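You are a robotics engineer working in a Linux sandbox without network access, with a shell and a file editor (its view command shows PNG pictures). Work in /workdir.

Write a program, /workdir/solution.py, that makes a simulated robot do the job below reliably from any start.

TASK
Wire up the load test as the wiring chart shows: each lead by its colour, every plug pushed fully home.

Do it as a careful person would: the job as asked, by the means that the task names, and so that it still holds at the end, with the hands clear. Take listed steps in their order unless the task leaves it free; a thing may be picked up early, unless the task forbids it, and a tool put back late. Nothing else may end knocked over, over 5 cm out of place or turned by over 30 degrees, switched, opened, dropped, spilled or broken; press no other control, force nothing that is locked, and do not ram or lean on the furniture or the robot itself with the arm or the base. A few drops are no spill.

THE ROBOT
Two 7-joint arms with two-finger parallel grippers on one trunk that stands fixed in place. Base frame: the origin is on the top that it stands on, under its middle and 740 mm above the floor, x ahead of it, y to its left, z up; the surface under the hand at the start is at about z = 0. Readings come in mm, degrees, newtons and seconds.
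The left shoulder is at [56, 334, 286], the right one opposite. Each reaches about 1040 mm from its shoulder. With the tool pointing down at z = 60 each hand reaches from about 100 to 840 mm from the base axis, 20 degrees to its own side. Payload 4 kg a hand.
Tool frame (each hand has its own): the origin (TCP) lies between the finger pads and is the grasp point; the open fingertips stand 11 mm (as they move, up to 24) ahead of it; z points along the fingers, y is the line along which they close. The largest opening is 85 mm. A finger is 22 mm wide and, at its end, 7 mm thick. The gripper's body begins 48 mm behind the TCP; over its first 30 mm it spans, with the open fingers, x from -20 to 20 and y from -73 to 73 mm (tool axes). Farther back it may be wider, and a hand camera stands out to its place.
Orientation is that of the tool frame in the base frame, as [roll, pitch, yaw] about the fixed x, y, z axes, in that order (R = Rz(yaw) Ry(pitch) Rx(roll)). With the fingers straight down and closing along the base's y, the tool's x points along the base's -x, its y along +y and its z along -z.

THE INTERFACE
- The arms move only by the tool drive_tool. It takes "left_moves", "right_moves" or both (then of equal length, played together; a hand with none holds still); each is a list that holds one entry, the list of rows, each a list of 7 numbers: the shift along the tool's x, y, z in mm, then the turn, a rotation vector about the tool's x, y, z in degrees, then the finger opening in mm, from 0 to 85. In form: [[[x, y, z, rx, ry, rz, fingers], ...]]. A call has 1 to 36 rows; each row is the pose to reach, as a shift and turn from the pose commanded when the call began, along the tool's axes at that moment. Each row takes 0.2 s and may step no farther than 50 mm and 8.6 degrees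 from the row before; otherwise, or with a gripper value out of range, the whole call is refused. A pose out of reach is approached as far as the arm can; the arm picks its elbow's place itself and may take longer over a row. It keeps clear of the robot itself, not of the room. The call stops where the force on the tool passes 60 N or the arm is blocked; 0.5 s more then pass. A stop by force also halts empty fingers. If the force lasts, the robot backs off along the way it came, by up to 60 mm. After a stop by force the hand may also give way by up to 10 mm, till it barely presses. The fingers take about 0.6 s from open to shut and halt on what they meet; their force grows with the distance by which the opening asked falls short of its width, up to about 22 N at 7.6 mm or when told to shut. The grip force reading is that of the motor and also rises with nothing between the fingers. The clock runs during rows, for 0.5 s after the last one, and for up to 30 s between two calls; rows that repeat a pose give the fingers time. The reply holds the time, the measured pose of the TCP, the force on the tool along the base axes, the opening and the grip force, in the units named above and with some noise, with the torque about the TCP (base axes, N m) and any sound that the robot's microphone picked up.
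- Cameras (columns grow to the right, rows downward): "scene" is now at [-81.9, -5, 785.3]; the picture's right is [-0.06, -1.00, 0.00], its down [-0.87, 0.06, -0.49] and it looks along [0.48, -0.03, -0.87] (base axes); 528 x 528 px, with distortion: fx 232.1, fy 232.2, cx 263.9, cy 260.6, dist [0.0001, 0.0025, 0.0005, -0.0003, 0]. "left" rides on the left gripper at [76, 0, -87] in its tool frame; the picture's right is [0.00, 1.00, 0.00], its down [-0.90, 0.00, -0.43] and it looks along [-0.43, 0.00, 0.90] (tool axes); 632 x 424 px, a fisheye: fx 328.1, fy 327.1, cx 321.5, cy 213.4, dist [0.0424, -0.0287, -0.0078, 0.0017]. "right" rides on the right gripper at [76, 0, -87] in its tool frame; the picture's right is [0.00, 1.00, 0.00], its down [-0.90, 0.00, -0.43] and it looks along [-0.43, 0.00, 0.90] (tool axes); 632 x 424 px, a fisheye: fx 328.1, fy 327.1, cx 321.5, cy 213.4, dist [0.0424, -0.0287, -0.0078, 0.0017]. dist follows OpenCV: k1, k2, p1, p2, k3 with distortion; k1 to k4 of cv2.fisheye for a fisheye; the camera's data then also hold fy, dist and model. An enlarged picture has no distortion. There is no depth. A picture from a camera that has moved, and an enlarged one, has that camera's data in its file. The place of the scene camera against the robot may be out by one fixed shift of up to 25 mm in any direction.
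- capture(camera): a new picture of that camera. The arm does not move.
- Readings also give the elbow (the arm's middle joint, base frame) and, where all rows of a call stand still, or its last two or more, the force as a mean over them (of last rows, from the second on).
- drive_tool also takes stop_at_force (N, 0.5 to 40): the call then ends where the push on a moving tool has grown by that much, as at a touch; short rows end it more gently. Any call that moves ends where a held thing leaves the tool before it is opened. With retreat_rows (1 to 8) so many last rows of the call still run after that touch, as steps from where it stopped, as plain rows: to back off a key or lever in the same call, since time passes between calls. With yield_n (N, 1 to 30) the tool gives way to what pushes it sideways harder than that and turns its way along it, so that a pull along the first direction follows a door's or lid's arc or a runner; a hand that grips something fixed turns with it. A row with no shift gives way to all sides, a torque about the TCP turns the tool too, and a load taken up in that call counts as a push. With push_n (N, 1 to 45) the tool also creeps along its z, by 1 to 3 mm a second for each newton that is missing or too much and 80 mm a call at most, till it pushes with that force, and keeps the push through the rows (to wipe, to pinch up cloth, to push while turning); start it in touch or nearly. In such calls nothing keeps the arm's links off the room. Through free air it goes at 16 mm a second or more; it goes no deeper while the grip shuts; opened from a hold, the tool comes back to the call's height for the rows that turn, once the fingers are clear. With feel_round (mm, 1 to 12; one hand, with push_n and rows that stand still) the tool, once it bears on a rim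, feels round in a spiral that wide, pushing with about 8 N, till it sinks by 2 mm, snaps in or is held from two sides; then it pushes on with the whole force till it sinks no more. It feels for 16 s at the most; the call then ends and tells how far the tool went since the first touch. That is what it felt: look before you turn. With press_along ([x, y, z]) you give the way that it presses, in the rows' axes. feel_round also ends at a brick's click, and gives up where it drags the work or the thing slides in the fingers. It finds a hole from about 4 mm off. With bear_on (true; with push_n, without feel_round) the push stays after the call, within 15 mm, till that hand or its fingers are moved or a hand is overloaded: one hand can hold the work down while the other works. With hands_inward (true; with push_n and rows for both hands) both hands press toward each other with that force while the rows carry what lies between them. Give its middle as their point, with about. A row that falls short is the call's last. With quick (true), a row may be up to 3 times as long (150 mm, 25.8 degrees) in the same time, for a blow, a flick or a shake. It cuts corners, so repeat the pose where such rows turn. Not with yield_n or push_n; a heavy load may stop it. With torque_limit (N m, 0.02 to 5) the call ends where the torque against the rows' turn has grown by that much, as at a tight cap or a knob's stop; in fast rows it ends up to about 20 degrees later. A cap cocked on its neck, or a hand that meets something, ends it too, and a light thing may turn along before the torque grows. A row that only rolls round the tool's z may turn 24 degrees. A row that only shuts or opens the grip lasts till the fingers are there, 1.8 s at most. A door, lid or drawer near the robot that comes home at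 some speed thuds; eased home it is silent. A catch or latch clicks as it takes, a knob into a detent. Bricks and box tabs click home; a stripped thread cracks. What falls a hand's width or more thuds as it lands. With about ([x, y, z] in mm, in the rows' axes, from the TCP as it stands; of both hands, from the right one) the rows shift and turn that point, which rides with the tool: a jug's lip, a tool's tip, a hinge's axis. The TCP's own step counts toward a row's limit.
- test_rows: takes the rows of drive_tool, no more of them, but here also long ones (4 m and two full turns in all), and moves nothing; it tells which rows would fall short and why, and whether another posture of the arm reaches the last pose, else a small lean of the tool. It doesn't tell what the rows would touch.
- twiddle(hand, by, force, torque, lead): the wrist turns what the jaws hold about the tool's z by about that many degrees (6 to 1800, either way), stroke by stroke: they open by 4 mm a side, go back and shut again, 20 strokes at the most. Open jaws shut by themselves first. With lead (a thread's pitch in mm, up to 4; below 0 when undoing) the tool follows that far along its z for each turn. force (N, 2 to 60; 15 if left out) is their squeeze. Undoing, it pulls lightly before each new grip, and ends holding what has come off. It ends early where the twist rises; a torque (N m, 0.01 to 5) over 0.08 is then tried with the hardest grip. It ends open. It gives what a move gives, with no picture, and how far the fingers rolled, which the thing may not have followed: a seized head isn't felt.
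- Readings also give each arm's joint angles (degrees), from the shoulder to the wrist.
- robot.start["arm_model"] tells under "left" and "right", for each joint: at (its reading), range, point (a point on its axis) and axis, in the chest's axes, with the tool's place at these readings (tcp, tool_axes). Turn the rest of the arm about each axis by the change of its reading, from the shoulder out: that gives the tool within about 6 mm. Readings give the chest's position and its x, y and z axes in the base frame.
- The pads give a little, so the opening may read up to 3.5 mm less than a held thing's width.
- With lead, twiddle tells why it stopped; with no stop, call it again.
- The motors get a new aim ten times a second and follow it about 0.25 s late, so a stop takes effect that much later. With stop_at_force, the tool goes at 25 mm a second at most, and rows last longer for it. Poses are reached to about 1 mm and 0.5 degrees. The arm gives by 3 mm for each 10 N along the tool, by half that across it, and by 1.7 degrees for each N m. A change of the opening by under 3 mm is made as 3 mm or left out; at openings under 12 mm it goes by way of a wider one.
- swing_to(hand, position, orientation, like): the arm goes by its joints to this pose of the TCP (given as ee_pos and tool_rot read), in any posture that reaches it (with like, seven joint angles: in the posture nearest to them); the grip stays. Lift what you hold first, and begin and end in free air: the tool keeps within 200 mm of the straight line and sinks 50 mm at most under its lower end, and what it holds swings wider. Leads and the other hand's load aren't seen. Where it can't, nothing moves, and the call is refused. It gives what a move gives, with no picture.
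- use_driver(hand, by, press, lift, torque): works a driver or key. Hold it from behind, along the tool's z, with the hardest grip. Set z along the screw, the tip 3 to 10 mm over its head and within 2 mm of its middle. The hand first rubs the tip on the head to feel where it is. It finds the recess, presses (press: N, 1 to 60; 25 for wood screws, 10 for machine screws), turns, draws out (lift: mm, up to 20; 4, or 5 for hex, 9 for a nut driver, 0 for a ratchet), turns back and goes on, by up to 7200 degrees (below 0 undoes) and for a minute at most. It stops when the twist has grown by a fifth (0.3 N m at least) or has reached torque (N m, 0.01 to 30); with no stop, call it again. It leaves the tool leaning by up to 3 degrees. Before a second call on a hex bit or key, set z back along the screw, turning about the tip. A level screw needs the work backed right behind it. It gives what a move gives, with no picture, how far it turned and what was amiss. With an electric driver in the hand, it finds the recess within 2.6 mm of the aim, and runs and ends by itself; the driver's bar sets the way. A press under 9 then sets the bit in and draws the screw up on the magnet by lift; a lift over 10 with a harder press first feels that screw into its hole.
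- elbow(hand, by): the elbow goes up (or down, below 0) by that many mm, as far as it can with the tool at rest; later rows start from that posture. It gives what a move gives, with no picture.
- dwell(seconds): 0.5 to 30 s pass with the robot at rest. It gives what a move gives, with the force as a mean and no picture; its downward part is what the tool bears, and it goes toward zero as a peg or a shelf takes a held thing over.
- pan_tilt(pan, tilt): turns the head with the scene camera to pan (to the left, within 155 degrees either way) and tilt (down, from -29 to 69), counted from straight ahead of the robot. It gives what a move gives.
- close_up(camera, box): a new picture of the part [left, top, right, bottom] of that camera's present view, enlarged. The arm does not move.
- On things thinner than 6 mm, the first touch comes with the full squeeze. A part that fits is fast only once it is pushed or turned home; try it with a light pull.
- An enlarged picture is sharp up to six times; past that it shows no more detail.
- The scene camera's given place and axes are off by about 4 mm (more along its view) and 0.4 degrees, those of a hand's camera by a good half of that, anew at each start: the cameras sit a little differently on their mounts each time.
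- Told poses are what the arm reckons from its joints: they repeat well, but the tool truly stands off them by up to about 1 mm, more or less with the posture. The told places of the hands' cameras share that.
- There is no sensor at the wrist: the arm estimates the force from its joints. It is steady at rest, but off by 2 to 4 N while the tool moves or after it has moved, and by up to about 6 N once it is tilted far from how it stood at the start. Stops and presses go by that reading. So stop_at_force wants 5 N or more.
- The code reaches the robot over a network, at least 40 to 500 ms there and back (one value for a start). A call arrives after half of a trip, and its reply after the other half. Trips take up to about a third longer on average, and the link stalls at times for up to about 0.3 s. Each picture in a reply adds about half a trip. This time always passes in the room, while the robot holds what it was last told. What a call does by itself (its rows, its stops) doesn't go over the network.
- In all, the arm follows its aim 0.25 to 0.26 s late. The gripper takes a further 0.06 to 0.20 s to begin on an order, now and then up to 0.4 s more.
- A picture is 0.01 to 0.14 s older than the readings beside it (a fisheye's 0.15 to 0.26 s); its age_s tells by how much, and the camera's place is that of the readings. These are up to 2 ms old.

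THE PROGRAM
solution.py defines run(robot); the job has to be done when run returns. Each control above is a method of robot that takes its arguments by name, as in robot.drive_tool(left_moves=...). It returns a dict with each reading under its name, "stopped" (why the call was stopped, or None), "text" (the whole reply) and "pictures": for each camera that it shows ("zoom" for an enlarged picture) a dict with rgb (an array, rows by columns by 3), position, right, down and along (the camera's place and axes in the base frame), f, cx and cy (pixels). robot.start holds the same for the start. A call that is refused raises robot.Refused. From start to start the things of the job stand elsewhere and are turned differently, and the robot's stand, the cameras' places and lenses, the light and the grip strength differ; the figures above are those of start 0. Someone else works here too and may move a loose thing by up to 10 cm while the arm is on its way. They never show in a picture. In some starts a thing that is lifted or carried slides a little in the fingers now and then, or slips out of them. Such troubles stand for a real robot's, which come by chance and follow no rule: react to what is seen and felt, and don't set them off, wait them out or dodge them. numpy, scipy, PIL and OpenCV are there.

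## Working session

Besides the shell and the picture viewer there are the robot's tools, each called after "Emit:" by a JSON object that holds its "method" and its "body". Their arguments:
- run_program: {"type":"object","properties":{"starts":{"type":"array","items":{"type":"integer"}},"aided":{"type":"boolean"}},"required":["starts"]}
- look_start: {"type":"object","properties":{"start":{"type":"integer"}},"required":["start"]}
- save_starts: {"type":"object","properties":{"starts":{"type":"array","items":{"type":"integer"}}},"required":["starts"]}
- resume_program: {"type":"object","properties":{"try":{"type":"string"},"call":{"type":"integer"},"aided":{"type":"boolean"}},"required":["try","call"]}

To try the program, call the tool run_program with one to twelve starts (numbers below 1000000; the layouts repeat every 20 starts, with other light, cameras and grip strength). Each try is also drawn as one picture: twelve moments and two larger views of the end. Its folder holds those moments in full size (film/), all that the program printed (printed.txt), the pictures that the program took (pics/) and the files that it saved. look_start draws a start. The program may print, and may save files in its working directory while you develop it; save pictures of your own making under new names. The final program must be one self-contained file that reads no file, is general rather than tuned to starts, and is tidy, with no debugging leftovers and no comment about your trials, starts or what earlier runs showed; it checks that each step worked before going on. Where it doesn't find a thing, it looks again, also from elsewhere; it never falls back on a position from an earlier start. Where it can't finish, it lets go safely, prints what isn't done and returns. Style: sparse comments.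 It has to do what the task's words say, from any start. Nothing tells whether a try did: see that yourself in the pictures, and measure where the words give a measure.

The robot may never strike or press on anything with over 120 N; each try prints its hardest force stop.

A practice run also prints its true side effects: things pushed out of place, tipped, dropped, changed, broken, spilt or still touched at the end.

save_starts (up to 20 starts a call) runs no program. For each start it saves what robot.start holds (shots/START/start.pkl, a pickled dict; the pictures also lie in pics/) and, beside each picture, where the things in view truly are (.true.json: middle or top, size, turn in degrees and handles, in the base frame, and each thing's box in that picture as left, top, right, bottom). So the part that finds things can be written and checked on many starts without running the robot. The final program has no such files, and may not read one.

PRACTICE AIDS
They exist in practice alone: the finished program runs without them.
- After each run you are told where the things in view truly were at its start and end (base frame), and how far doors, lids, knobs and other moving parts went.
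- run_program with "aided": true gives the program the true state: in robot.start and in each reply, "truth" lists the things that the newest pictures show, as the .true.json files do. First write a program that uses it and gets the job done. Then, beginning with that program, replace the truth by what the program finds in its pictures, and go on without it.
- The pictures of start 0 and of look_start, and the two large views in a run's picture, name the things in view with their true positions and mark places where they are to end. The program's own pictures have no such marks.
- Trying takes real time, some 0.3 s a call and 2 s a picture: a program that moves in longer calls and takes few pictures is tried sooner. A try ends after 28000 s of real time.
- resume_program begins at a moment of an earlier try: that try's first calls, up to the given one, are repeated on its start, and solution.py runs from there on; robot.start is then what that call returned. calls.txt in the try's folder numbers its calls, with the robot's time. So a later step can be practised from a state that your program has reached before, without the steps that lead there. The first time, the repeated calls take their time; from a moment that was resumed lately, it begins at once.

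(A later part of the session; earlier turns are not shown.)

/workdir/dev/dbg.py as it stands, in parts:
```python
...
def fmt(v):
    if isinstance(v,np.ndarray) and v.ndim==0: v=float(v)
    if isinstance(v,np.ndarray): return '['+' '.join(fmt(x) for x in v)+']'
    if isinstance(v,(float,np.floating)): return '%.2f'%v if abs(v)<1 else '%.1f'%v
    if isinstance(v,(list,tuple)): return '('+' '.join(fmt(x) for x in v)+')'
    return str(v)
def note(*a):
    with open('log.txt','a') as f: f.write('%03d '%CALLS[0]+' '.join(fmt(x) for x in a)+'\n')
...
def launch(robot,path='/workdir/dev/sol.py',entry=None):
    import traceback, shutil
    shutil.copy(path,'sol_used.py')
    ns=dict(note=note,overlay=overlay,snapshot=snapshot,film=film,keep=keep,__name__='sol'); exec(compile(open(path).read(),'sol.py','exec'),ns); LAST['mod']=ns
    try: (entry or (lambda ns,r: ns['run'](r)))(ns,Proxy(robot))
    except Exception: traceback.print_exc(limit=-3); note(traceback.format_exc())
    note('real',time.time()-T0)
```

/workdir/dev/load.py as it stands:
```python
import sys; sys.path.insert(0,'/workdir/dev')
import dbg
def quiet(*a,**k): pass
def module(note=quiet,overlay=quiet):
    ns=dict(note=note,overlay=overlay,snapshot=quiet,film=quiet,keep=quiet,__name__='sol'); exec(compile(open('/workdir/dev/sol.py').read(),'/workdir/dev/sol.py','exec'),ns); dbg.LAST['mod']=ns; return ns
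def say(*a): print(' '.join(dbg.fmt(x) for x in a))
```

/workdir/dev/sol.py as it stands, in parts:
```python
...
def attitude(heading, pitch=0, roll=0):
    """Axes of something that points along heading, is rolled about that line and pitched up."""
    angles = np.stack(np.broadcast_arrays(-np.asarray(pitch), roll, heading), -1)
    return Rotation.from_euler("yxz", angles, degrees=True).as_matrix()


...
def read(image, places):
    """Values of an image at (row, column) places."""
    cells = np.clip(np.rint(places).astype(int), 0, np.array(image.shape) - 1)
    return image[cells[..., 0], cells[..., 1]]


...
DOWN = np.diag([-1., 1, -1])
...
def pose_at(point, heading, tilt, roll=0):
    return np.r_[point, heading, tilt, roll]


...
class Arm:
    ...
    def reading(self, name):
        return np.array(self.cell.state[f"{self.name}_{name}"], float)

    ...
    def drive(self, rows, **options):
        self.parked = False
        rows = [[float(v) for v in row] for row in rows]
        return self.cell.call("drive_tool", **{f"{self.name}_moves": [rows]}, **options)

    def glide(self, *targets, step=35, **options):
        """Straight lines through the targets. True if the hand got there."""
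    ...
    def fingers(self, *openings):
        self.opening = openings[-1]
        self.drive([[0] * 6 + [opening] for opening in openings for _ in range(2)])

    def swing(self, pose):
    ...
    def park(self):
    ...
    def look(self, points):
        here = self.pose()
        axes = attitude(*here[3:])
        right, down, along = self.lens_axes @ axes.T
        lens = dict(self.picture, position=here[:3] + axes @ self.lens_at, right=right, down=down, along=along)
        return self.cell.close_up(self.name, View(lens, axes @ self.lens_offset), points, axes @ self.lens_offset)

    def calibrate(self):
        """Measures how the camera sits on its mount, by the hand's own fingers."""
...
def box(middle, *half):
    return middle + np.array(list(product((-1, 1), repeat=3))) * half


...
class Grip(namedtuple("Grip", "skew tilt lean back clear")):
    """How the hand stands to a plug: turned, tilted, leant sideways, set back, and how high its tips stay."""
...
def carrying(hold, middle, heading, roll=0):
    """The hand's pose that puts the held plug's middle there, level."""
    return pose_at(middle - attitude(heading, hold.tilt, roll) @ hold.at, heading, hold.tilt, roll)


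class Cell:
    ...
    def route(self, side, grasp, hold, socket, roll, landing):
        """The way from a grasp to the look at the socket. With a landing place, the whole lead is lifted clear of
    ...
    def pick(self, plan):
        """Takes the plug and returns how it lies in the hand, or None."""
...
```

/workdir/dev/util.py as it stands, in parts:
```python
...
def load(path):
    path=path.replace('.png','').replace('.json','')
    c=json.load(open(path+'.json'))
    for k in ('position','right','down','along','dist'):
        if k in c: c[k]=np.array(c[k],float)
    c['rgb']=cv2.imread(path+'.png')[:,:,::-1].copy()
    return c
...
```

```bash
cd /workdir/runs; for s in 41 42 47; do echo == $s; grep -E "PLAN|gripped|hold|touch|pushed|felt|FAILED|not seen|refused|lens" 010_start$s/log.txt | cut -c1-100 | awk '{printf "%s | ", $0; if ($2=="pushed"||$2=="FAILED") printf "\n"}' | sed -e 's/gripped \[[^]]*\]/g/' -e 's/short \([-0-9.]*\) \[[^]]*\]/\1/g' -e 's/end \[\([-0-9.]*\)[^]]*\]/end \1/g' -e 's/| [0-9][0-9][0-9] /| /g' | cut -c1-230; done
```

```text
== 41
004 lens left [3.9 0.38 -5.7] [0.00 -0.00 -0.00] | lens right [nan nan nan] [nan nan nan] | lens right [nan nan nan] [nan nan nan] | lens right [nan nan nan] [nan nan nan] | PLAN right (green [299.0 -208.0 6.0] -78.0 0.94) (10 16 
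047 hold [0.79 1.6 -7.7] 0.83 | touch 7 24.0 | felt 8.9 [0.00 -6.3 4.2 1.3 -4.5 -5.0] | pushed False end 2.8 | 
055 hold [-3.7 -1.9 0.73] 0.82 | touch 7 20.0 | felt 9.7 [0.00 -1.2 1.5 -0.55 -0.98 -2.1] | pushed False end 0.70 | 
063 hold [-2.2 -1.4 -0.96] 0.70 | touch 7 1.0 | pushed False end 3.0 | 
070 FAILED | 
075 PLAN left (blue [261.0 126.0 6.0] 96.0 0.93) (0 16 0 2.5 4.3) 9 0 [113.6 -85.6 0.00] | g 12.0 | hold [0.70 -0.19 0.58] 0.86 | touch 9 7.0 | pushed True end -1.5 | 
095 PLAN left (blue [191.0 -83.0 6.0] 36.0 0.97) (0 16 0 2.5 4.3) 5 0 None | g 12.0 | hold [1.2 0.16 2.6] 0.85 | touch 5 7.7 | pushed True end 2.7 | 
113 PLAN right (red [313.0 -137.0 6.0] -96.0 0.82) (30 31 0 2.5 2) 2 0 [69.2 206.7 0.00] | g 12.0 | hold [-3.1 -2.9 24.4] 0.24 | touch 2 13.6 | pushed False end -16.0 | 
131 hold [-2.3 -2.2 24.5] 0.22 | touch 2 15.6 | felt 4.3 [-0.00 -0.30 -1.5 -0.52 -2.1 -0.35] | pushed False end -3.2 | 
139 hold [-2.1 -2.4 24.6] 0.19 | touch 2 15.2 | felt 4.3 [-0.00 -0.19 -2.1 -0.12 -2.4 -0.35] | pushed False end -3.8 | 
147 hold [-2.1 -2.3 24.4] 0.12 | touch 2 16.1 | felt 4.4 [-0.01 -2.1 -2.1 0.81 -1.9 0.61] | pushed False end -3.0 | 
155 FAILED | 
160 PLAN right (red [260.0 179.0 6.0] -48.0 0.85) (0 16 0 2.5 4.3) 0 0 [69.7 108.5 0.00] | g 12.0 | hold [1.9 1.3 14.7] 0.47 | touch 0 10.3 | pushed False end 0.71 | 
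178 hold [-6.3 -5.0 24.5] -0.49 | touch 0 5.4 | pushed False end 1.0 | 
185 hold [-4.3 -4.1 23.5] -0.26 | touch 0 6.6 | pushed False end 0.51 | 
192 hold [-5.3 -4.4 23.9] -0.38 | touch 0 6.0 | pushed False end 0.71 | 
199 FAILED | 
204 PLAN right (red [260.0 230.0 6.0] -42.0 0.81) (10 16 0 2.5 4.3) 0 0 [69.7 108.5 0.00] | g 12.0 | hold [1.9 1.5 16.5] 0.43 | touch 0 9.5 | pushed False end -8.5 | 
222 hold [4.8 2.6 22.4] -0.87 | touch 0 3.8 | pushed False end 2.3 | 
229 hold [-6.5 -5.1 23.1] -0.60 | touch 0 4.6 | pushed False end 1.9 | 
236 hold [-6.1 -4.6 22.8] -0.34 | touch 0 3.8 | pushed False end 2.0 | 
243 FAILED | 
248 PLAN right (black [262.6 307.0 6.0] 84.0 0.90) (-20 24 0 2.5 2) 1 0 [73.5 91.8 0.00] | g 12.0 | hold [3.0 2.3 3.9] 0.75 | touch 1 11.8 | pushed False end -16.0 | 
266 hold [5.0 4.3 -24.0] 0.92 | touch 1 12.5 | felt 15.0 [0.00 0.72 1.6 0.12 -0.68 1.3] | pushed False end -15.0 | 
273 hold [-1.3 -1.4 28.3] 0.50 | touch 1 18.5 | felt 13.7 [-0.00 -0.57 -0.24 -1.0 -0.74 -1.3] | pushed False end -13.7 | 
280 hold [2.0 2.1 -24.9] 0.97 | touch 1 13.0 | felt 15.1 [-0.01 -1.4 6.6 0.49 -0.98 0.40] | pushed False end -15.1 | 
287 FAILED | 
292 PLAN left (green [247.0 27.0 6.0] -30.0 0.99) (10 16 0 2.5 2) 8 0 [244.3 137.2 0.00] | g 12.0 | hold [-1.3 -1.6 36.8] -0.50 | touch 8 16.6 | pushed False end -16.0 | 
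309 hold [-0.84 -2.2 37.0] -0.54 | touch 8 15.5 | felt 10.1 [-0.00 -0.41 1.3 0.26 -0.60 0.39] | pushed True end -4.5 | 
319 PLAN left (green [218.0 68.7 6.0] 60.0 0.98) (0 16 0 2.5 2) 7 0 None | g 12.0 | hold [0.95 -0.05 2.8] 0.87 | touch 7 23.1 | pushed False end -17.1 | 
334 hold [-2.8 -1.6 -3.7] 0.94 | touch 7 17.1 | felt 7.5 [0.00 -0.50 2.4 -0.54 -2.0 0.68] | pushed False end -2.9 | 
342 hold [-1.0 -0.62 -1.1] 0.92 | touch 7 8.5 | pushed False end -4.0 | 
349 hold [0.06 -0.04 -0.47] 0.93 | touch 7 5.7 | pushed False end -4.7 | 
356 FAILED | 
361 PLAN left (green [256.0 -91.0 6.0] 0.00 0.97) (0 16 0 2.5 4.3) 7 0 None | g 12.0 | hold [1.7 0.74 9.9] 0.64 | touch 7 15.5 | pushed False end -16.0 | 
376 hold [-2.6 -2.3 23.9] -0.06 | touch 7 6.9 | pushed True end -0.60 | 
385 PLAN left (green [359.0 -95.0 6.0] 0.00 0.75) (0 24 0 7 2) 7 0 None | not seen () | FAILED | 
393 PLAN left (green [359.0 -95.0 6.0] 0.00 0.75) (-20 31 0 7 2) 7 0 None | not seen () | FAILED | 
== 42
004 lens left [-0.61 -1.4 -4.3] [0.10 0.05 -0.14] | lens right [0.10 -0.15 0.80] [0.00 0.00 -0.00] | PLAN right (red [296.0 -195.0 6.0] -90.0 0.91) (10 16 0 2.5 2) 0 0 [68.5 120.5 0.00] | g 12.1 | hold [-0.88 -0.37 2.1] 0.73 | tou
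057 hold [-2.4 -2.8 35.8] -0.56 | touch 0 10.1 | pushed False end -2.4 | 
064 hold [-2.6 -3.1 35.9] -0.54 | touch 0 4.0 | pushed True end 3.3 | 
073 PLAN right (red [164.3 102.5 6.0] -48.0 0.98) (0 16 0 2.5 2) 2 0 None | g 12.4 | hold [0.85 0.78 3.3] 0.75 | touch 2 8.2 | pushed False end -2.9 | 
089 hold [-3.2 -2.9 34.7] -0.51 | touch 2 9.8 | pushed False end -1.9 | 
096 hold [-3.0 -3.4 34.9] -0.48 | touch 2 14.1 | felt 4.7 [0.00 -0.32 -0.83 -0.51 -1.5 -0.67] | pushed True end 0.70 | 
106 PLAN left (blue [253.0 152.0 6.0] 90.0 0.97) (0 16 0 2.5 2) 5 0 [76.2 -195.8 0.00] | g 12.1 | hold [1.00 0.33 2.3] 0.82 | touch 5 5.0 | pushed True end 2.4 | 
126 PLAN left (blue [174.0 -130.0 6.0] -48.0 0.98) (10 16 8 2.5 4.3) 9 0 None | g 12.4 | hold [1.5 0.06 3.3] 0.62 | touch 9 8.8 | pushed False end -5.4 | 
142 hold [3.6 1.0 35.8] -0.50 | touch 9 11.4 | felt 9.4 [0.00 -0.87 1.3 0.13 -2.0 1.0] | pushed True end -3.6 | 
152 PLAN right (black [218.4 -85.0 6.0] -84.0 0.86) (0 16 0 2.5 2) 1 0 [71.7 102.9 0.00] | g 12.1 | hold [-0.02 -0.02 3.0] 0.81 | touch 1 9.3 | pushed False end -3.1 | 
170 hold [0.04 0.16 0.65] 0.84 | touch 1 5.3 | pushed False end 1.3 | 
177 hold [0.02 -0.17 1.3] 0.81 | touch 1 9.8 | pushed False end -5.6 | 
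184 hold [0.02 -0.31 -0.89] 0.84 | touch 1 5.9 | pushed False end -5.7 | 
191 FAILED | 
196 PLAN right (black [250.0 230.0 6.0] -12.0 0.89) (0 16 0 2.5 2) 1 0 [83.9 83.4 0.00] | g 12.1 | hold [1.7 1.1 10.3] 0.71 | touch 1 4.4 | pushed False end -3.9 | 
214 hold [0.02 0.11 0.44] 0.81 | touch 1 4.1 | pushed False end -3.8 | 
221 hold [-0.02 -0.09 -0.15] 0.84 | touch 1 4.2 | pushed False end -3.8 | 
228 hold [0.07 0.13 0.07] 0.83 | touch 1 4.2 | pushed False end -4.0 | 
235 FAILED | 
240 PLAN right (black [251.9 229.2 6.0] -12.0 0.85) (-20 16 0 2.5 2) 1 0 [83.9 83.4 0.00] | g 16.0 | FAILED | 
252 PLAN right (yellow [158.0 -159.0 6.0] -90.0 0.97) (0 16 0 2.5 2) 4 0 [76.2 -154.3 0.00] | g 12.1 | hold [-0.26 0.10 1.6] 0.79 | touch 4 13.0 | pushed False end -16.0 | 
269 hold [-4.3 -3.6 38.0] -0.24 | touch 4 15.2 | felt 6.1 [0.00 -0.86 -1.7 0.07 -0.91 -0.10] | pushed True end -0.60 | 
279 PLAN left (yellow [156.5 -89.7 6.0] -42.0 0.95) (30 16 15 2.5 2) 6 0 None | g 0.00 | FAILED | 
291 PLAN right (yellow [159.5 -91.7 6.0] -42.0 0.96) (-30 16 -15 2.5 2) 6 0 None | g 0.00 | FAILED | 
303 PLAN right (yellow [160.0 -96.0 6.0] -48.0 0.96) (-40 16 -8 2.5 2) 6 0 None | g 0.00 | FAILED | 
315 PLAN right (yellow [169.2 -99.6 6.0] -54.0 0.96) (-10 16 -15 2.5 2) 6 0 None | g 12.8 | FAILED | 
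327 PLAN right (yellow [169.0 -99.0 6.0] -60.0 0.95) (-10 16 -8 2.5 2) 6 0 None | g 12.4 | hold [0.10 -0.30 1.3] 0.84 | touch 6 10.0 | pushed True end -0.51 | 
345 PLAN right (black [234.1 179.4 6.0] 18.0 0.98) (-10 16 0 2.5 4.3) 1 0 [69.9 127.6 0.00] | g 12.1 | hold [1.4 0.48 2.7] 0.82 | touch 1 6.6 | pushed False end -5.8 | 
363 hold [0.18 -0.18 0.32] 0.83 | touch 1 6.3 | pushed False end -5.5 | 
370 hold [-0.12 -0.05 -0.05] 0.85 | touch 1 6.2 | pushed False end -5.6 | 
377 hold [-0.15 0.03 0.71] 0.83 | touch 1 6.5 | pushed False end -5.2 | 
384 FAILED | 
== 47
004 lens left [2.7 2.5 -5.3] [0.00 -0.00 0.05] | lens right [-0.71 -1.5 -1.7] [0.00 0.00 0.05] | PLAN right (red [297.0 -189.0 6.0] -84.0 0.89) (10 16 0 2.5 2) 0 0 [117.2 -89.3 0.00] | g 11.9 | hold [1.1 0.47 3.5] 0.81 | touch 0 1
043 hold [-1.2 -2.2 32.5] -0.67 | touch 0 6.6 | pushed False end -4.0 | 
050 hold [0.22 -0.12 0.70] 0.89 | touch 0 10.6 | pushed False end -5.3 | 
057 hold [-1.5 -2.5 32.0] -0.66 | touch 0 11.5 | felt 10.7 [-0.00 0.70 0.21 -0.55 -0.60 1.1] | pushed True end -4.2 | 
067 PLAN right (red [184.0 -36.3 6.0] -60.0 0.98) (-40 31 8 2.5 4.3) 2 0 None | g 0.00 | FAILED | 
079 PLAN right (red [173.0 -45.0 6.0] -90.0 0.94) (-10 16 0 2.5 4.3) 2 0 None | g 11.9 | hold [1.3 0.44 3.5] 0.82 | touch 2 6.5 | pushed False end -3.7 | 
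095 hold [0.29 0.04 0.11] 0.84 | touch 2 10.9 | pushed False end -4.9 | 
102 hold [-2.7 -3.2 33.8] -0.56 | touch 2 13.6 | felt 9.8 [0.00 0.56 1.7 0.30 -1.9 0.00] | pushed True end 0.00 | 
112 PLAN left (yellow [294.0 -410.0 6.0] -84.0 0.89) (20 31 0 2.5 2) 4 0 [78.6 -222.9 0.00] | g 11.9 | hold [-2.3 -2.7 23.9] -0.01 | touch 4 14.9 | pushed False end -16.0 | 
130 hold [-1.7 -2.9 23.9] -0.05 | touch 4 14.1 | felt 9.4 [0.00 1.8 0.00 -0.78 -1.9 -0.88] | pushed True end -1.7 | 
140 PLAN left (yellow [153.3 -160.5 6.0] -48.0 0.99) (10 16 0 2.5 2) 6 0 None | g 11.9 | hold [-3.5 -3.2 38.1] -0.38 | touch 6 9.3 | pushed True end -0.62 | 
158 PLAN right (black [204.0 -232.0 6.0] -78.0 0.97) (0 24 0 2.5 2) 1 0 [111.1 -104.5 0.00] | g 11.9 | hold [1.7 0.81 3.4] 0.80 | touch 1 8.1 | pushed False end -5.5 | 
176 hold [2.5 2.0 -17.9] 0.88 | touch 1 13.4 | felt 15.4 [0.00 -0.26 0.46 0.22 -0.58 1.2] | pushed False end -15.4 | 
183 hold [-1.2 -1.2 20.1] 0.64 | touch 1 13.8 | felt 8.4 [0.00 -0.62 1.8 0.36 -2.4 -1.3] | pushed True end -2.8 | 
193 PLAN right (black [169.0 -49.3 6.0] -60.0 0.83) (-30 16 -8 2.5 4.3) 3 0 None | g 0.00 | FAILED | 
205 PLAN right (black [173.4 -51.2 6.0] -54.0 0.85) (-10 16 -8 2.5 2) 3 0 None | g 12.2 | hold [1.4 0.72 -4.6] 0.90 | touch 3 11.7 | pushed False end -16.0 | 
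220 hold [2.8 1.5 2.7] 0.80 | touch 3 14.4 | felt 8.1 [0.00 0.34 -0.38 0.09 -1.1 -0.49] | pushed False end -5.1 | 
228 hold [0.98 0.10 2.5] 0.80 | touch 3 13.5 | felt 8.9 [0.00 -0.11 3.9 0.44 -0.86 0.87] | pushed True end -1.3 | 
238 PLAN left (blue [232.0 -353.0 6.0] -90.0 0.94) (30 16 0 2.5 2) 5 0 [72.2 -213.8 0.00] | g 11.9 | hold [0.73 -0.11 2.5] 0.82 | touch 5 8.0 | pushed True end 0.84 | 
259 PLAN left (blue [215.1 -156.5 6.0] -36.0 0.84) (0 16 0 2.5 2) 9 -10 None | g 11.9 | hold [-1.8 -2.7 37.3] -0.46 | touch 9 18.3 | pushed False end -16.0 | 
274 hold [-2.2 -2.9 37.0] -0.48 | touch 9 15.9 | felt 10.2 [0.00 -0.30 0.39 0.20 -0.67 0.16] | pushed True end -3.9 | 
284 PLAN left (green [338.0 -330.0 6.0] -84.0 0.88) (40 31 8 2.5 2) 7 0 [68.4 -212.4 0.00] | g 0.00 | FAILED | 
296 PLAN left (green [344.0 -337.0 6.0] -78.0 0.88) (20 31 15 2.5 2) 7 0 [68.4 -212.4 0.00] | g 0.00 | FAILED | 
308 PLAN left (green [317.0 83.0 6.0] 90.0 0.77) (-40 31 -15 7 4.3) 7 0 [68.4 -212.4 0.00] | g 2.1 | FAILED | 
320 PLAN left (green [317.0 86.0 6.0] 90.0 0.74) (-40 31 -15 7 4.3) 7 0 [68.4 -212.4 0.00] | not seen ((green [312.6 32.5 6.0] 102.0 0.63) (green [312.1 91.5 6.0] 216.0 0.58) (green [318.8  | FAILED | 
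328 PLAN left (green [317.0 86.0 6.0] 90.0 0.74) (-40 31 -15 7 4.3) 7 0 [68.4 -212.4 0.00] | not seen ((green [316.0 94.0 6.0] 210.0 0.57) (green [317.8 60.0 6.0] 288.0 0.47)) | FAILED | 
336 PLAN left (green [317.0 86.0 6.0] 90.0 0.74) (-40 31 -15 7 4.3) 7 0 [68.4 -212.4 0.00] | not seen ((green [312.6 32.5 6.0] 102.0 0.62) (green [312.1 91.5 6.0] 216.0 0.58) (green [318.2  | FAILED | 
```

```bash
cd /workdir; cat > dev/t8.py <<'E'
import sys,glob,pickle; sys.path.insert(0,'dev')
from load import *
globals().update({k:v for k,v in module(say).items() if not k.startswith('__')})
import re
for run in sys.argv[1:]:
    log=open(run+'/log.txt').read().split('\n')
    plans=[(int(l[:3]),re.search(r'\) \(([^)]*)\)',l).group(1)) for l in log if ' PLAN ' in l]
    last=None; line=''
    for f in sorted(glob.glob(run+'/k*.pkl')):
        d=pickle.load(open(f,'rb')); n=int(f[-7:-4]); p=[q for q in plans if q[0]<n][-1]
        pose=d['pose']; A=attitude(*pose[3:])
        P=[np.array(t['centre']) for t in d['truth'] if 'plug' in t['name'] and d['colour'] in t['name']]
        if not P: continue
        c=min(P,key=lambda p:np.linalg.norm(p-pose[:3])); loc=(c-pose[:3])@A
        if p!=last:
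            print(line); at,tilt=d['hold']; exp=at+3*attitude(0,-tilt)[:,0]; line='%s %d %s (%s) exp %s:'%(run[-2:],n,d['colour'][:3],p[1],dbg.fmt(exp[[0,2]])); last=p
        line+=' %.0f,%.0f'%tuple((loc-exp)[[0,2]])
    print(line)
print(d['truth'][1])
E
python dev/t8.py runs/010_start4* | grep -v '^$'
```

```text
40 36 blu (0 16 0 2.5 2) exp [5.7 -24.1]: 1,0
40 55 blu (40 16 0 2.5 2) exp [4.8 -24.6]: 5,-1
40 75 gre (0 16 0 2.5 2) exp [4.9 -24.9]: -2,1
40 93 gre (0 16 0 2.5 2) exp [6.4 -24.7]: 1,-0
40 114 red (-40 24 0 2.5 4.3) exp [4.3 -30.4]: 6,-3 6,-3 -7,-8 -14,-7
40 158 red (0 16 0 2.5 2) exp [5.2 -23.9]: -1,1 -1,1 -1,-0
40 189 red (-10 24 0 2.5 4.3) exp [4.9 -29.6]: 0,1 0,1 1,1 -0,1
41 40 gre (10 16 0 2.5 2) exp [5.5 -24.9]: -2,0 -2,0 -5,5 -4,5
41 86 blu (0 16 0 2.5 4.3) exp [5.8 -27.1]: -0,1
41 104 blu (0 16 0 2.5 4.3) exp [5.1 -27.3]: 1,1
41 125 red (30 31 0 2.5 2) exp [4.0 -28.8]: -2,1 -1,1 -2,1 -2,2
41 171 red (0 16 0 2.5 4.3) exp [5.6 -26.4]: -3,4 -3,3 -3,3 -3,3
41 215 red (10 16 0 2.5 4.3) exp [4.9 -27.3]: -4,4 -4,4 -4,3 -4,4
41 260 bla (-20 24 0 2.5 2) exp [4.2 -26.2]: 2,-1 3,-1 2,-1 2,-2
41 303 gre (10 16 0 2.5 2) exp [5.5 -24.4]: 2,-1 2,-1
41 328 gre (0 16 0 2.5 2) exp [5.6 -25.4]: 0,-1 0,-0 1,-0 1,0
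41 370 gre (0 16 0 2.5 4.3) exp [5.0 -27.3]: -0,2 0,2
42 50 red (10 16 0 2.5 2) exp [6.0 -24.2]: -2,1 -1,0 -2,-0
42 82 red (0 16 0 2.5 2) exp [5.2 -25.4]: -0,1 -1,0 -0,0
42 117 blu (0 16 0 2.5 2) exp [5.6 -24.4]: 1,0
42 135 blu (10 16 8 2.5 4.3) exp [5.0 -30.8]: 0,0 0,-0
42 163 bla (0 16 0 2.5 2) exp [5.2 -24.4]: -1,-0 -0,-1 -0,-1 -0,-0
42 207 bla (0 16 0 2.5 2) exp [5.4 -25.4]: -0,2 0,2 -0,2 0,3
42 263 yel (0 16 0 2.5 2) exp [5.4 -24.9]: -1,-0 -1,0
42 336 yel (-10 16 -8 2.5 2) exp [5.1 -28.0]: -1,0
42 356 bla (-10 16 0 2.5 4.3) exp [4.7 -27.3]: 1,-0 1,-0 1,0 1,-1
47 36 red (10 16 0 2.5 2) exp [5.7 -24.2]: 1,-0 1,-1 1,0 1,-1
47 88 red (-10 16 0 2.5 4.3) exp [5.0 -27.0]: 1,0 1,0 1,0
47 124 yel (20 31 0 2.5 2) exp [5.1 -29.3]: 3,-1 3,-1
47 149 yel (10 16 0 2.5 2) exp [4.9 -24.0]: 1,-0
47 169 bla (0 24 0 2.5 2) exp [5.4 -27.1]: 2,0 1,-1 2,-0
47 214 bla (-10 16 -8 2.5 2) exp [6.0 -27.5]: 1,2 1,2 0,2
47 250 blu (30 16 0 2.5 2) exp [5.1 -25.0]: 0,-0
47 268 blu (0 16 0 2.5 2) exp [5.0 -25.2]: 7,-2 7,-2
{'name': 'red plug', 'centre': [358.0, 76.0, 36.0], 'size': [12.0, 12.0, 54.0], 'yaw': 44.0, 'tilt': 90, 'foot_top_z': [30.0, 42.0]}
```

```bash
cd /workdir; cat dev/exp1.py | head -50; cat runs/002_start1/printed.txt | cut -c1-200 | head -30; python - <<'E'
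import pickle
d=pickle.load(open('runs/010_start40/k189.pkl','rb'))
for t in d['truth']:
    if 'plug' in t['name']: print(t)
E
```

```text
import numpy as np, pickle, os, time
from scipy.spatial.transform import Rotation as Rot, Slerp
UP=np.array([0,0,1.])
def rot_of(rpy): return Rot.from_euler('xyz', rpy, degrees=True).as_matrix()
def Rz(a): return Rot.from_euler('z',a,degrees=True).as_matrix()
def Rx(a): return Rot.from_euler('x',a,degrees=True).as_matrix()
def tool(head, tilt, roll=0):
    t=np.radians(tilt)
    z=np.array([np.sin(t),0,-np.cos(t)]); x=np.array([-np.cos(t),0,-np.sin(t)])
    return Rz(head)@Rx(roll)@np.column_stack([x,np.cross(z,x),z])
class B:
    def __init__(s,robot): s.r=robot; s.st=robot.start; s.t0=time.time()
    def pose(s,h): return np.array(s.st[h+'_ee_pos']),rot_of(s.st[h+'_tool_rot'])
    def go(s,h,p,R,g,v=40,w=8,hold=1,tag='',**kw):
        p0,R0=s.pose(h)
        d=R0.T@(np.array(p)-p0); rv=Rot.from_matrix(R0.T@R).as_rotvec(degrees=True)
        n=int(max(np.linalg.norm(d)/v,np.linalg.norm(rv)/w))+1
        rows=[[*map(float,d*k/n),*map(float,rv*k/n),g] for k in range(1,n+1)]
        rows+=[rows[-1]]*hold
        s.st=s.r.drive_tool(**{h+'_moves':[rows]},**kw); s.rep(h,tag,p)
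    def rep(s,h,tag,p=None):
        t=s.st; extra=[l for l in t['text'].split('\n') if not l.startswith(('clock','left_','right_','chest','head','left joints','right joints'))]
        print(f"{t['clock']:.1f} [{time.time()-s.t0:.0f}] {tag} {h} want",None if p is None else np.round(p,1),'at',t[h+'_ee_pos'],t[h+'_tool_rot'],'F',t[h+'_wrist_force'],'gap',t[h+'_finger_gap'],t[h+'_grip_force'],'q',t[h+'_joint angles'],t['stopped'],extra,flush=True)
    def plugs(s,c):
        T=s.r.capture(camera='scene')['truth']
        if isinstance(T,dict): T=T['things']
        print([(t['name'],t['centre']) for t in T if 'lead' not in t['name']])
        ends=[np.array(x) for t in T if t['name']==c+' test lead' for x in t['corners']]
        out=[]
        for t in T:
            if t['name']==c+' plug':
                p=np.array(t['centre']); e=min(ends,key=lambda e:abs(np.linalg.norm(e-p)-25))
                a=np.degrees(np.arctan2(*(p-e)[1::-1])); out.append((p-3*Rz(a)[:,0],a))
        return out
def job(b,h,plug,sock,tilt,roll=0):
    c,a=plug; c=np.array([c[0],c[1],6.])
    tip=np.array([-1.5,0,2+11*np.sin(np.radians(tilt))-6]); off=tip-24*tool(0,tilt)[:,2]
    R=tool(a,tilt); p=c+Rz(a)@off
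    b.go(h,p+[0,0,90],R,28,tag='over')
    b.r.capture(camera=h)
    b.go(h,p+[0,0,25],R,28,tag='near')
    b.go(h,p,R,28,v=10,tag='down')
    b.go(h,p,R,0,tag='shut')
    b.r.close_up(camera=h,box=[240,230,400,390])
    b.go(h,p+[0,0,50],R,0,v=20,tag='lift')
    b.r.close_up(camera=h,box=[240,230,400,390])
    R=tool(0,tilt,roll); home=np.array(sock)-[14,0,0]+Rx(roll)@off
    b.go(h,home+[-50,0,20],R,0,v=30,w=6,tag='carry')
    b.go(h,home+[-22,0,0],R,0,v=15,tag='pre')
    b.go(h,home+[-22,0,0],R,0,v=15,tag='pre')
{'name': 'red plug', 'centre': [357.0, 309.0, 36.0], 'size': [12.0, 12.0, 54.0], 'yaw': -90.0, 'tilt': 90, 'foot_top_z': [30.0, 42.0]}
{'name': 'red plug', 'centre': [315.0, 175.0, 42.0], 'size': [12.0, 12.0, 54.0], 'yaw': -90.0, 'tilt': 87, 'foot_top_z': [35.0, 49.0]}
{'name': 'black plug', 'centre': [144.0, 296.0, 6.0], 'size': [12.0, 12.0, 54.0], 'yaw': 127.0, 'tilt': 90, 'foot_top_z': [0.0, 12.0]}
{'name': 'black plug', 'centre': [210.0, -128.0, 6.0], 'size': [12.0, 12.0, 54.0], 'yaw': 110.0, 'tilt': 90, 'foot_top_z': [0.0, 12.0]}
{'name': 'yellow plug', 'centre': [119.0, 139.0, 6.0], 'size': [12.0, 12.0, 54.0], 'yaw': 165.0, 'tilt': 90, 'foot_top_z': [0.0, 12.0]}
{'name': 'yellow plug', 'centre': [207.0, -280.0, 6.0], 'size': [12.0, 12.0, 54.0], 'yaw': 127.0, 'tilt': 90, 'foot_top_z': [0.0, 12.0]}
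{'name': 'green plug', 'centre': [357.0, -211.0, 36.0], 'size': [12.0, 12.0, 54.0], 'yaw': 90.0, 'tilt': 91, 'foot_top_z': [29.0, 42.0]}
{'name': 'green plug', 'centre': [357.0, -101.0, 36.0], 'size': [12.0, 12.0, 54.0], 'yaw': 89.0, 'tilt': 90, 'foot_top_z': [29.0, 43.0]}
{'name': 'blue plug', 'centre': [357.0, 31.0, 36.0], 'size': [12.0, 12.0, 54.0], 'yaw': -88.0, 'tilt': 90, 'foot_top_z': [30.0, 42.0]}
{'name': 'blue plug', 'centre': [357.0, -259.0, 36.0], 'size': [12.0, 12.0, 54.0], 'yaw': -104.0, 'tilt': 90, 'foot_top_z': [30.0, 42.0]}cat: runs/002_start1/printed.txt: No such file or directory
```

```bash
cd /workdir; cat > dev/exp4.py <<'E'
import numpy as np, dbg
def go(ns,robot):
    globals().update({k:v for k,v in ns.items() if not k.startswith('__')})
    c=Cell(robot); L,R=c.arms
    for arm in c.arms:
        here=arm.pose(); arm.glide(np.r_[min(here[0],420),here[1],420,here[3:]]); arm.park()
    def step(arm,d,n=3,**kw):
        A=attitude(*arm.pose()[3:])@DOWN
        return arm.drive([[*(np.array(d,float)@A),0,0,0,arm.opening]]*n,**kw)
    def rep(tag,arm):
        t=c.state['text']; note(tag,arm.pose(),'F',arm.reading('wrist_force'),'g',arm.reading('finger_gap'),'SNAP' if 'snap' in t else '', c.state['stopped'] and c.state['stopped'][:40] or '')
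    R.swing(pose_at((270,-400,190),0,0))
    for gap,tilt in((12,0),(25,0),(25,16),(85,0)):
        R.opening=gap; z0=(30 if gap<50 else 17)+(2 if tilt else 0)
        R.glide(pose_at((270,-400,z0+8),0,tilt)); R.glide(pose_at((270,-400,z0-3),0,tilt),step=5); rep('gap %d tilt %d'%(gap,tilt),R)
        for k in range(8):
            step(R,(0,0,-1.5)); rep('  ',R)
            if R.reading('wrist_force')[2]>12: break
        step(R,(0,0,25))
    R.opening=25; R.glide(pose_at((270,-400,60),0,16))
    R.look(box(R.pose()[:3],20,30,30)); note('pose',R.pose())
E
cat > solution.py <<'E'
import sys; sys.path.insert(0,'/workdir/dev')
import dbg, exp4
def run(robot): dbg.launch(robot,entry=exp4.go)
E
```

```text
(no output)
```

Emit:
{"method": "run_program", "body": {"starts": [0], "aided": true}}

```text
start 0: the program ran to its end; ended at 86 s after 51 calls; force stops 0; side effects: none; picture: runs/011_start0/film.png
truly, at the start (base frame, mm): red test lead middle [301.0, 82.0, 3.0]; red plug middle [312.0, 297.0, 6.0], turned 144.0 degrees; red plug middle [299.0, -133.0, 6.0], turned -93.0 degrees; black test lead middle [175.0, 86.0, 3.0]; black plug middle [144.0, 297.0, 6.0], turned -158.0 degrees; black plug middle [229.0, -122.0, 6.0], turned -49.0 degrees; yellow test lead middle [161.0, -71.0, 2.0]; yellow plug middle [119.0, 138.0, 6.0], turned -148.0 degrees; yellow plug middle [207.0, -279.0, 6.0], turned -84.0 degrees; green test lead middle [310.0, 12.0, 2.0]; green plug middle [326.0, 226.0, 6.0], turned 62.0 degrees; green plug middle [291.0, -201.0, 6.0], turned -161.0 degrees; blue test lead middle [207.0, 27.0, 3.0]; blue plug middle [264.0, 233.0, 6.0], turned 45.0 degrees; blue plug middle [143.0, -178.0, 6.0], turned -108.0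 degrees; dummy load middle [423.0, -235.0, 55.0], turned -90.0 degrees
truly, at the end (base frame, mm): red test lead middle [301.0, 82.0, 3.0]; red plug middle [312.0, 297.0, 6.0], turned 144.0 degrees; red plug middle [299.0, -133.0, 6.0], turned -93.0 degrees; black test lead middle [175.0, 86.0, 3.0]; black plug middle [144.0, 297.0, 6.0], turned -158.0 degrees; black plug middle [229.0, -122.0, 6.0], turned -49.0 degrees; yellow test lead middle [161.0, -71.0, 2.0]; yellow plug middle [119.0, 138.0, 6.0], turned -148.0 degrees; yellow plug middle [207.0, -279.0, 6.0], turned -84.0 degrees; green test lead middle [310.0, 12.0, 2.0]; green plug middle [326.0, 226.0, 6.0], turned 62.0 degrees; green plug middle [291.0, -201.0, 6.0], turned -161.0 degrees; blue test lead middle [207.0, 27.0, 3.0]; blue plug middle [264.0, 233.0, 6.0], turned 45.0 degrees; blue plug middle [143.0, -178.0, 6.0], turned -108.0 degrees; dummy load middle [423.0, -235.0, 55.0], turned -90.0 degrees
```

```bash
cd /workdir; cut -c1-120 runs/011_start0/log.txt; ls runs/011_start0/pics
```

```text
007 gap 12 tilt 0 [272.7 -401.5 58.7 -0.10 -0.60 0.10] F [0.40 0.60 0.60] g 11.9  
008    [272.7 -401.4 57.7 -0.20 -0.60 0.10] F [0.00 0.30 0.60] g 11.9  
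009    [272.7 -401.4 56.7 -0.20 -0.60 0.10] F [0.30 0.20 0.50] g 11.9  
010    [273.3 -401.5 55.2 -0.20 -0.60 0.10] F [0.10 0.20 0.50] g 11.9  
011    [273.4 -401.5 54.0 -0.20 -0.60 0.10] F [-0.30 0.50 0.80] g 11.9  
012    [273.9 -400.8 52.3 -0.20 -0.60 0.10] F [-0.30 0.00 0.50] g 11.9  
013    [274.1 -401.3 50.8 -0.10 -1.1 0.10] F [-0.50 0.40 0.60] g 11.9  
014    [273.9 -401.6 48.8 -0.20 -1.1 0.10] F [-0.80 0.60 0.80] g 11.9  
015    [274.2 -401.5 47.9 -0.20 -1.1 0.10] F [-0.50 0.60 1.0] g 11.9  
018 gap 25 tilt 0 [273.4 -401.4 54.9 -0.20 -0.60 0.10] F [-1.3 -0.20 1.4] g 25.2  
019    [273.4 -401.4 53.9 -0.20 -0.60 0.10] F [-1.3 -0.10 1.5] g 25.2  
020    [273.0 -401.3 51.7 -0.11 -0.90 0.40] F [-1.5 0.50 1.2] g 25.2  
021    [274.0 -401.5 50.8 -0.11 -0.90 0.40] F [-1.6 0.30 1.2] g 25.2  
022    [273.9 -401.2 49.8 -0.11 -0.90 0.40] F [-1.2 0.20 1.5] g 25.2  
023    [274.0 -401.2 47.7 -0.11 -0.90 0.40] F [-1.3 -0.50 1.7] g 25.2  
024    [274.1 -401.5 46.6 -0.11 -0.90 0.40] F [-1.3 -0.50 1.8] g 25.2  
025    [274.5 -401.5 45.2 -0.11 -0.90 0.40] F [-1.5 -0.10 1.8] g 25.2  
026    [274.9 -401.8 43.4 -0.11 -0.90 0.40] F [-1.3 -0.40 1.7] g 25.2  
029 gap 25 tilt 16 [274.1 -401.7 66.2 -0.10 0.60 0.30] F [-1.9 0.70 -0.10] g 25.2  
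030    [274.8 -401.5 64.3 -0.10 0.60 0.30] F [-1.3 0.20 -0.20] g 25.2  
031    [274.7 -401.6 63.6 -0.10 0.60 0.30] F [-1.6 0.10 -0.10] g 25.2  
032    [275.0 -401.8 61.7 -0.10 0.60 0.30] F [-1.7 0.10 0.00] g 25.2  
033    [275.9 -401.9 60.3 -0.10 0.10 0.30] F [-1.9 -0.30 1.1] g 25.2  
034    [276.0 -401.8 59.3 -0.10 0.10 0.30] F [-1.5 0.10 1.2] g 25.2  
035    [276.0 -402.0 57.3 -0.10 0.10 0.30] F [-1.2 -0.20 1.1] g 25.2  
036    [276.1 -401.9 56.3 -0.10 0.10 0.30] F [-1.1 -0.30 1.2] g 25.2  
037    [276.3 -402.2 55.0 -0.20 0.10 0.80] F [-1.2 -0.50 1.1] g 25.2  
040 gap 85 tilt 0 [275.1 -401.8 52.4 0.20 -0.50 0.50] F [-0.10 0.40 1.3] g 85.3  
041    [275.5 -401.8 51.3 0.20 -0.50 0.50] F [0.20 0.30 1.5] g 85.3  
042    [276.0 -401.8 49.4 0.20 -0.50 0.50] F [0.20 0.60 1.1] g 85.3  
043    [275.8 -402.0 48.8 0.20 -0.50 0.50] F [0.20 0.70 1.3] g 85.3  
044    [276.3 -402.1 47.2 0.10 -0.50 0.50] F [0.20 0.70 1.0] g 85.3  
045    [276.6 -402.3 45.6 0.20 -0.50 0.50] F [0.00 0.40 1.3] g 85.3  
046    [276.5 -402.3 44.7 0.20 -0.50 0.50] F [-0.30 0.30 1.2] g 85.3  
047    [276.6 -402.5 42.6 0.20 -0.50 0.50] F [-0.20 0.60 1.4] g 85.3  
048    [277.2 -402.5 41.0 0.20 -0.50 0.50] F [0.10 1.1 1.3] g 85.3  
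051 pose [275.6 -402.0 65.5 0.11 0.90 0.50]
051 real 90.4
000_left.json
000_left.png
000_right.json
000_right.png
000_scene.json
000_scene.png
063_zoom.json
063_zoom.png
```

```bash
cd /workdir; python - <<'E'
s=open('dev/exp4.py').read()
s=s.replace("L,R=c.arms","R,_=c.arms").replace("270,-400","290,-310")
s=s.replace("    R.opening=25; R.glide","    R.opening=12; R.glide")
s+='''    R.park()
    # deep grip and push
    sock=np.array([368.2,-211,36]); c.sockets=np.array([[368,y,36.] for y in (309,261,175,133,73,31,-53,-101,-211,-259)])
    R.calibrate(); R.park()
    plug=Plug('green',np.array([291,-198,6.]),-88,1); grip=Grip(0,16,0,2.5,1)
    plan=Plan(0,R,plug,grip,8,0,None)
    hold=c.pick(plan); note('hold',hold)
    R.glide(*c.route(1,R.pose(),hold,8,0,None),step=20)
    here=R.pose(); R.look(np.vstack([box(here[:3]+attitude(*here[3:])@hold.at-5*X,28,12,10),box(sock,1,20,16)]))
    R.glide(carrying(hold,sock-38*X,0),step=10); R.glide(carrying(hold,sock-36*X,0)); rep('poised',R)
    for k in range(30):
        step(R,(2,0,0)); rep('  %d'%(2*k+2),R)
        if R.reading('wrist_force')[0]<-42: break
    R.look(box(R.pose()[:3],30,30,30)); note([t for t in dbg.LAST['truth'] if 'green plug' in t['name']])
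    for k in range(22):
        step(R,(-3,0,0)); rep('  back',R)
    R.look(box(R.pose()[:3],30,30,30)); note([t for t in dbg.LAST['truth'] if 'green plug' in t['name'] or 'load' in t['name']])
    R.fingers(24)
'''
open('dev/exp4.py','w').write(s)
E
```

```text
(no output)
```

Emit:
{"method": "run_program", "body": {"starts": [0], "aided": true}}

```text
start 0: the program ran to its end; ended at 168 s after 120 calls; force stops 0; side effects: none; picture: runs/012_start0/film.png
truly, at the start (base frame, mm): red test lead middle [301.0, 82.0, 3.0]; red plug middle [312.0, 297.0, 6.0], turned 144.0 degrees; red plug middle [299.0, -133.0, 6.0], turned -93.0 degrees; black test lead middle [175.0, 86.0, 3.0]; black plug middle [144.0, 297.0, 6.0], turned -158.0 degrees; black plug middle [229.0, -122.0, 6.0], turned -49.0 degrees; yellow test lead middle [161.0, -71.0, 2.0]; yellow plug middle [119.0, 138.0, 6.0], turned -148.0 degrees; yellow plug middle [207.0, -279.0, 6.0], turned -84.0 degrees; green test lead middle [310.0, 12.0, 2.0]; green plug middle [326.0, 226.0, 6.0], turned 62.0 degrees; green plug middle [291.0, -201.0, 6.0], turned -161.0 degrees; blue test lead middle [207.0, 27.0, 3.0]; blue plug middle [264.0, 233.0, 6.0], turned 45.0 degrees; blue plug middle [143.0, -178.0, 6.0], turned -108.0 degrees; dummy load middle [423.0, -235.0, 55.0], turned -90.0 degrees
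truly, at the end (base frame, mm): red test lead middle [304.0, 82.0, 3.0]; red plug middle [312.0, 297.0, 6.0], turned 88.0 degrees; red plug middle [300.0, -133.0, 6.0], turned 72.0 degrees; black test lead middle [175.0, 86.0, 3.0]; black plug middle [144.0, 297.0, 6.0], turned -158.0 degrees; black plug middle [229.0, -122.0, 6.0], turned -49.0 degrees; yellow test lead middle [161.0, -71.0, 2.0]; yellow plug middle [119.0, 138.0, 6.0], turned -148.0 degrees; yellow plug middle [207.0, -279.0, 6.0], turned -84.0 degrees; green test lead middle [270.0, -24.0, 2.0]; green plug middle [322.0, 183.0, 6.0], turned 79.0 degrees; green plug middle [252.0, -236.0, 6.0], turned -118.0 degrees; blue test lead middle [207.0, 27.0, 3.0]; blue plug middle [264.0, 233.0, 6.0], turned 45.0 degrees; blue plug middle [143.0, -178.0, 6.0], turned -108.0 degrees; dummy load middle [423.0, -235.0, 55.0], turned -90.0 degrees
```

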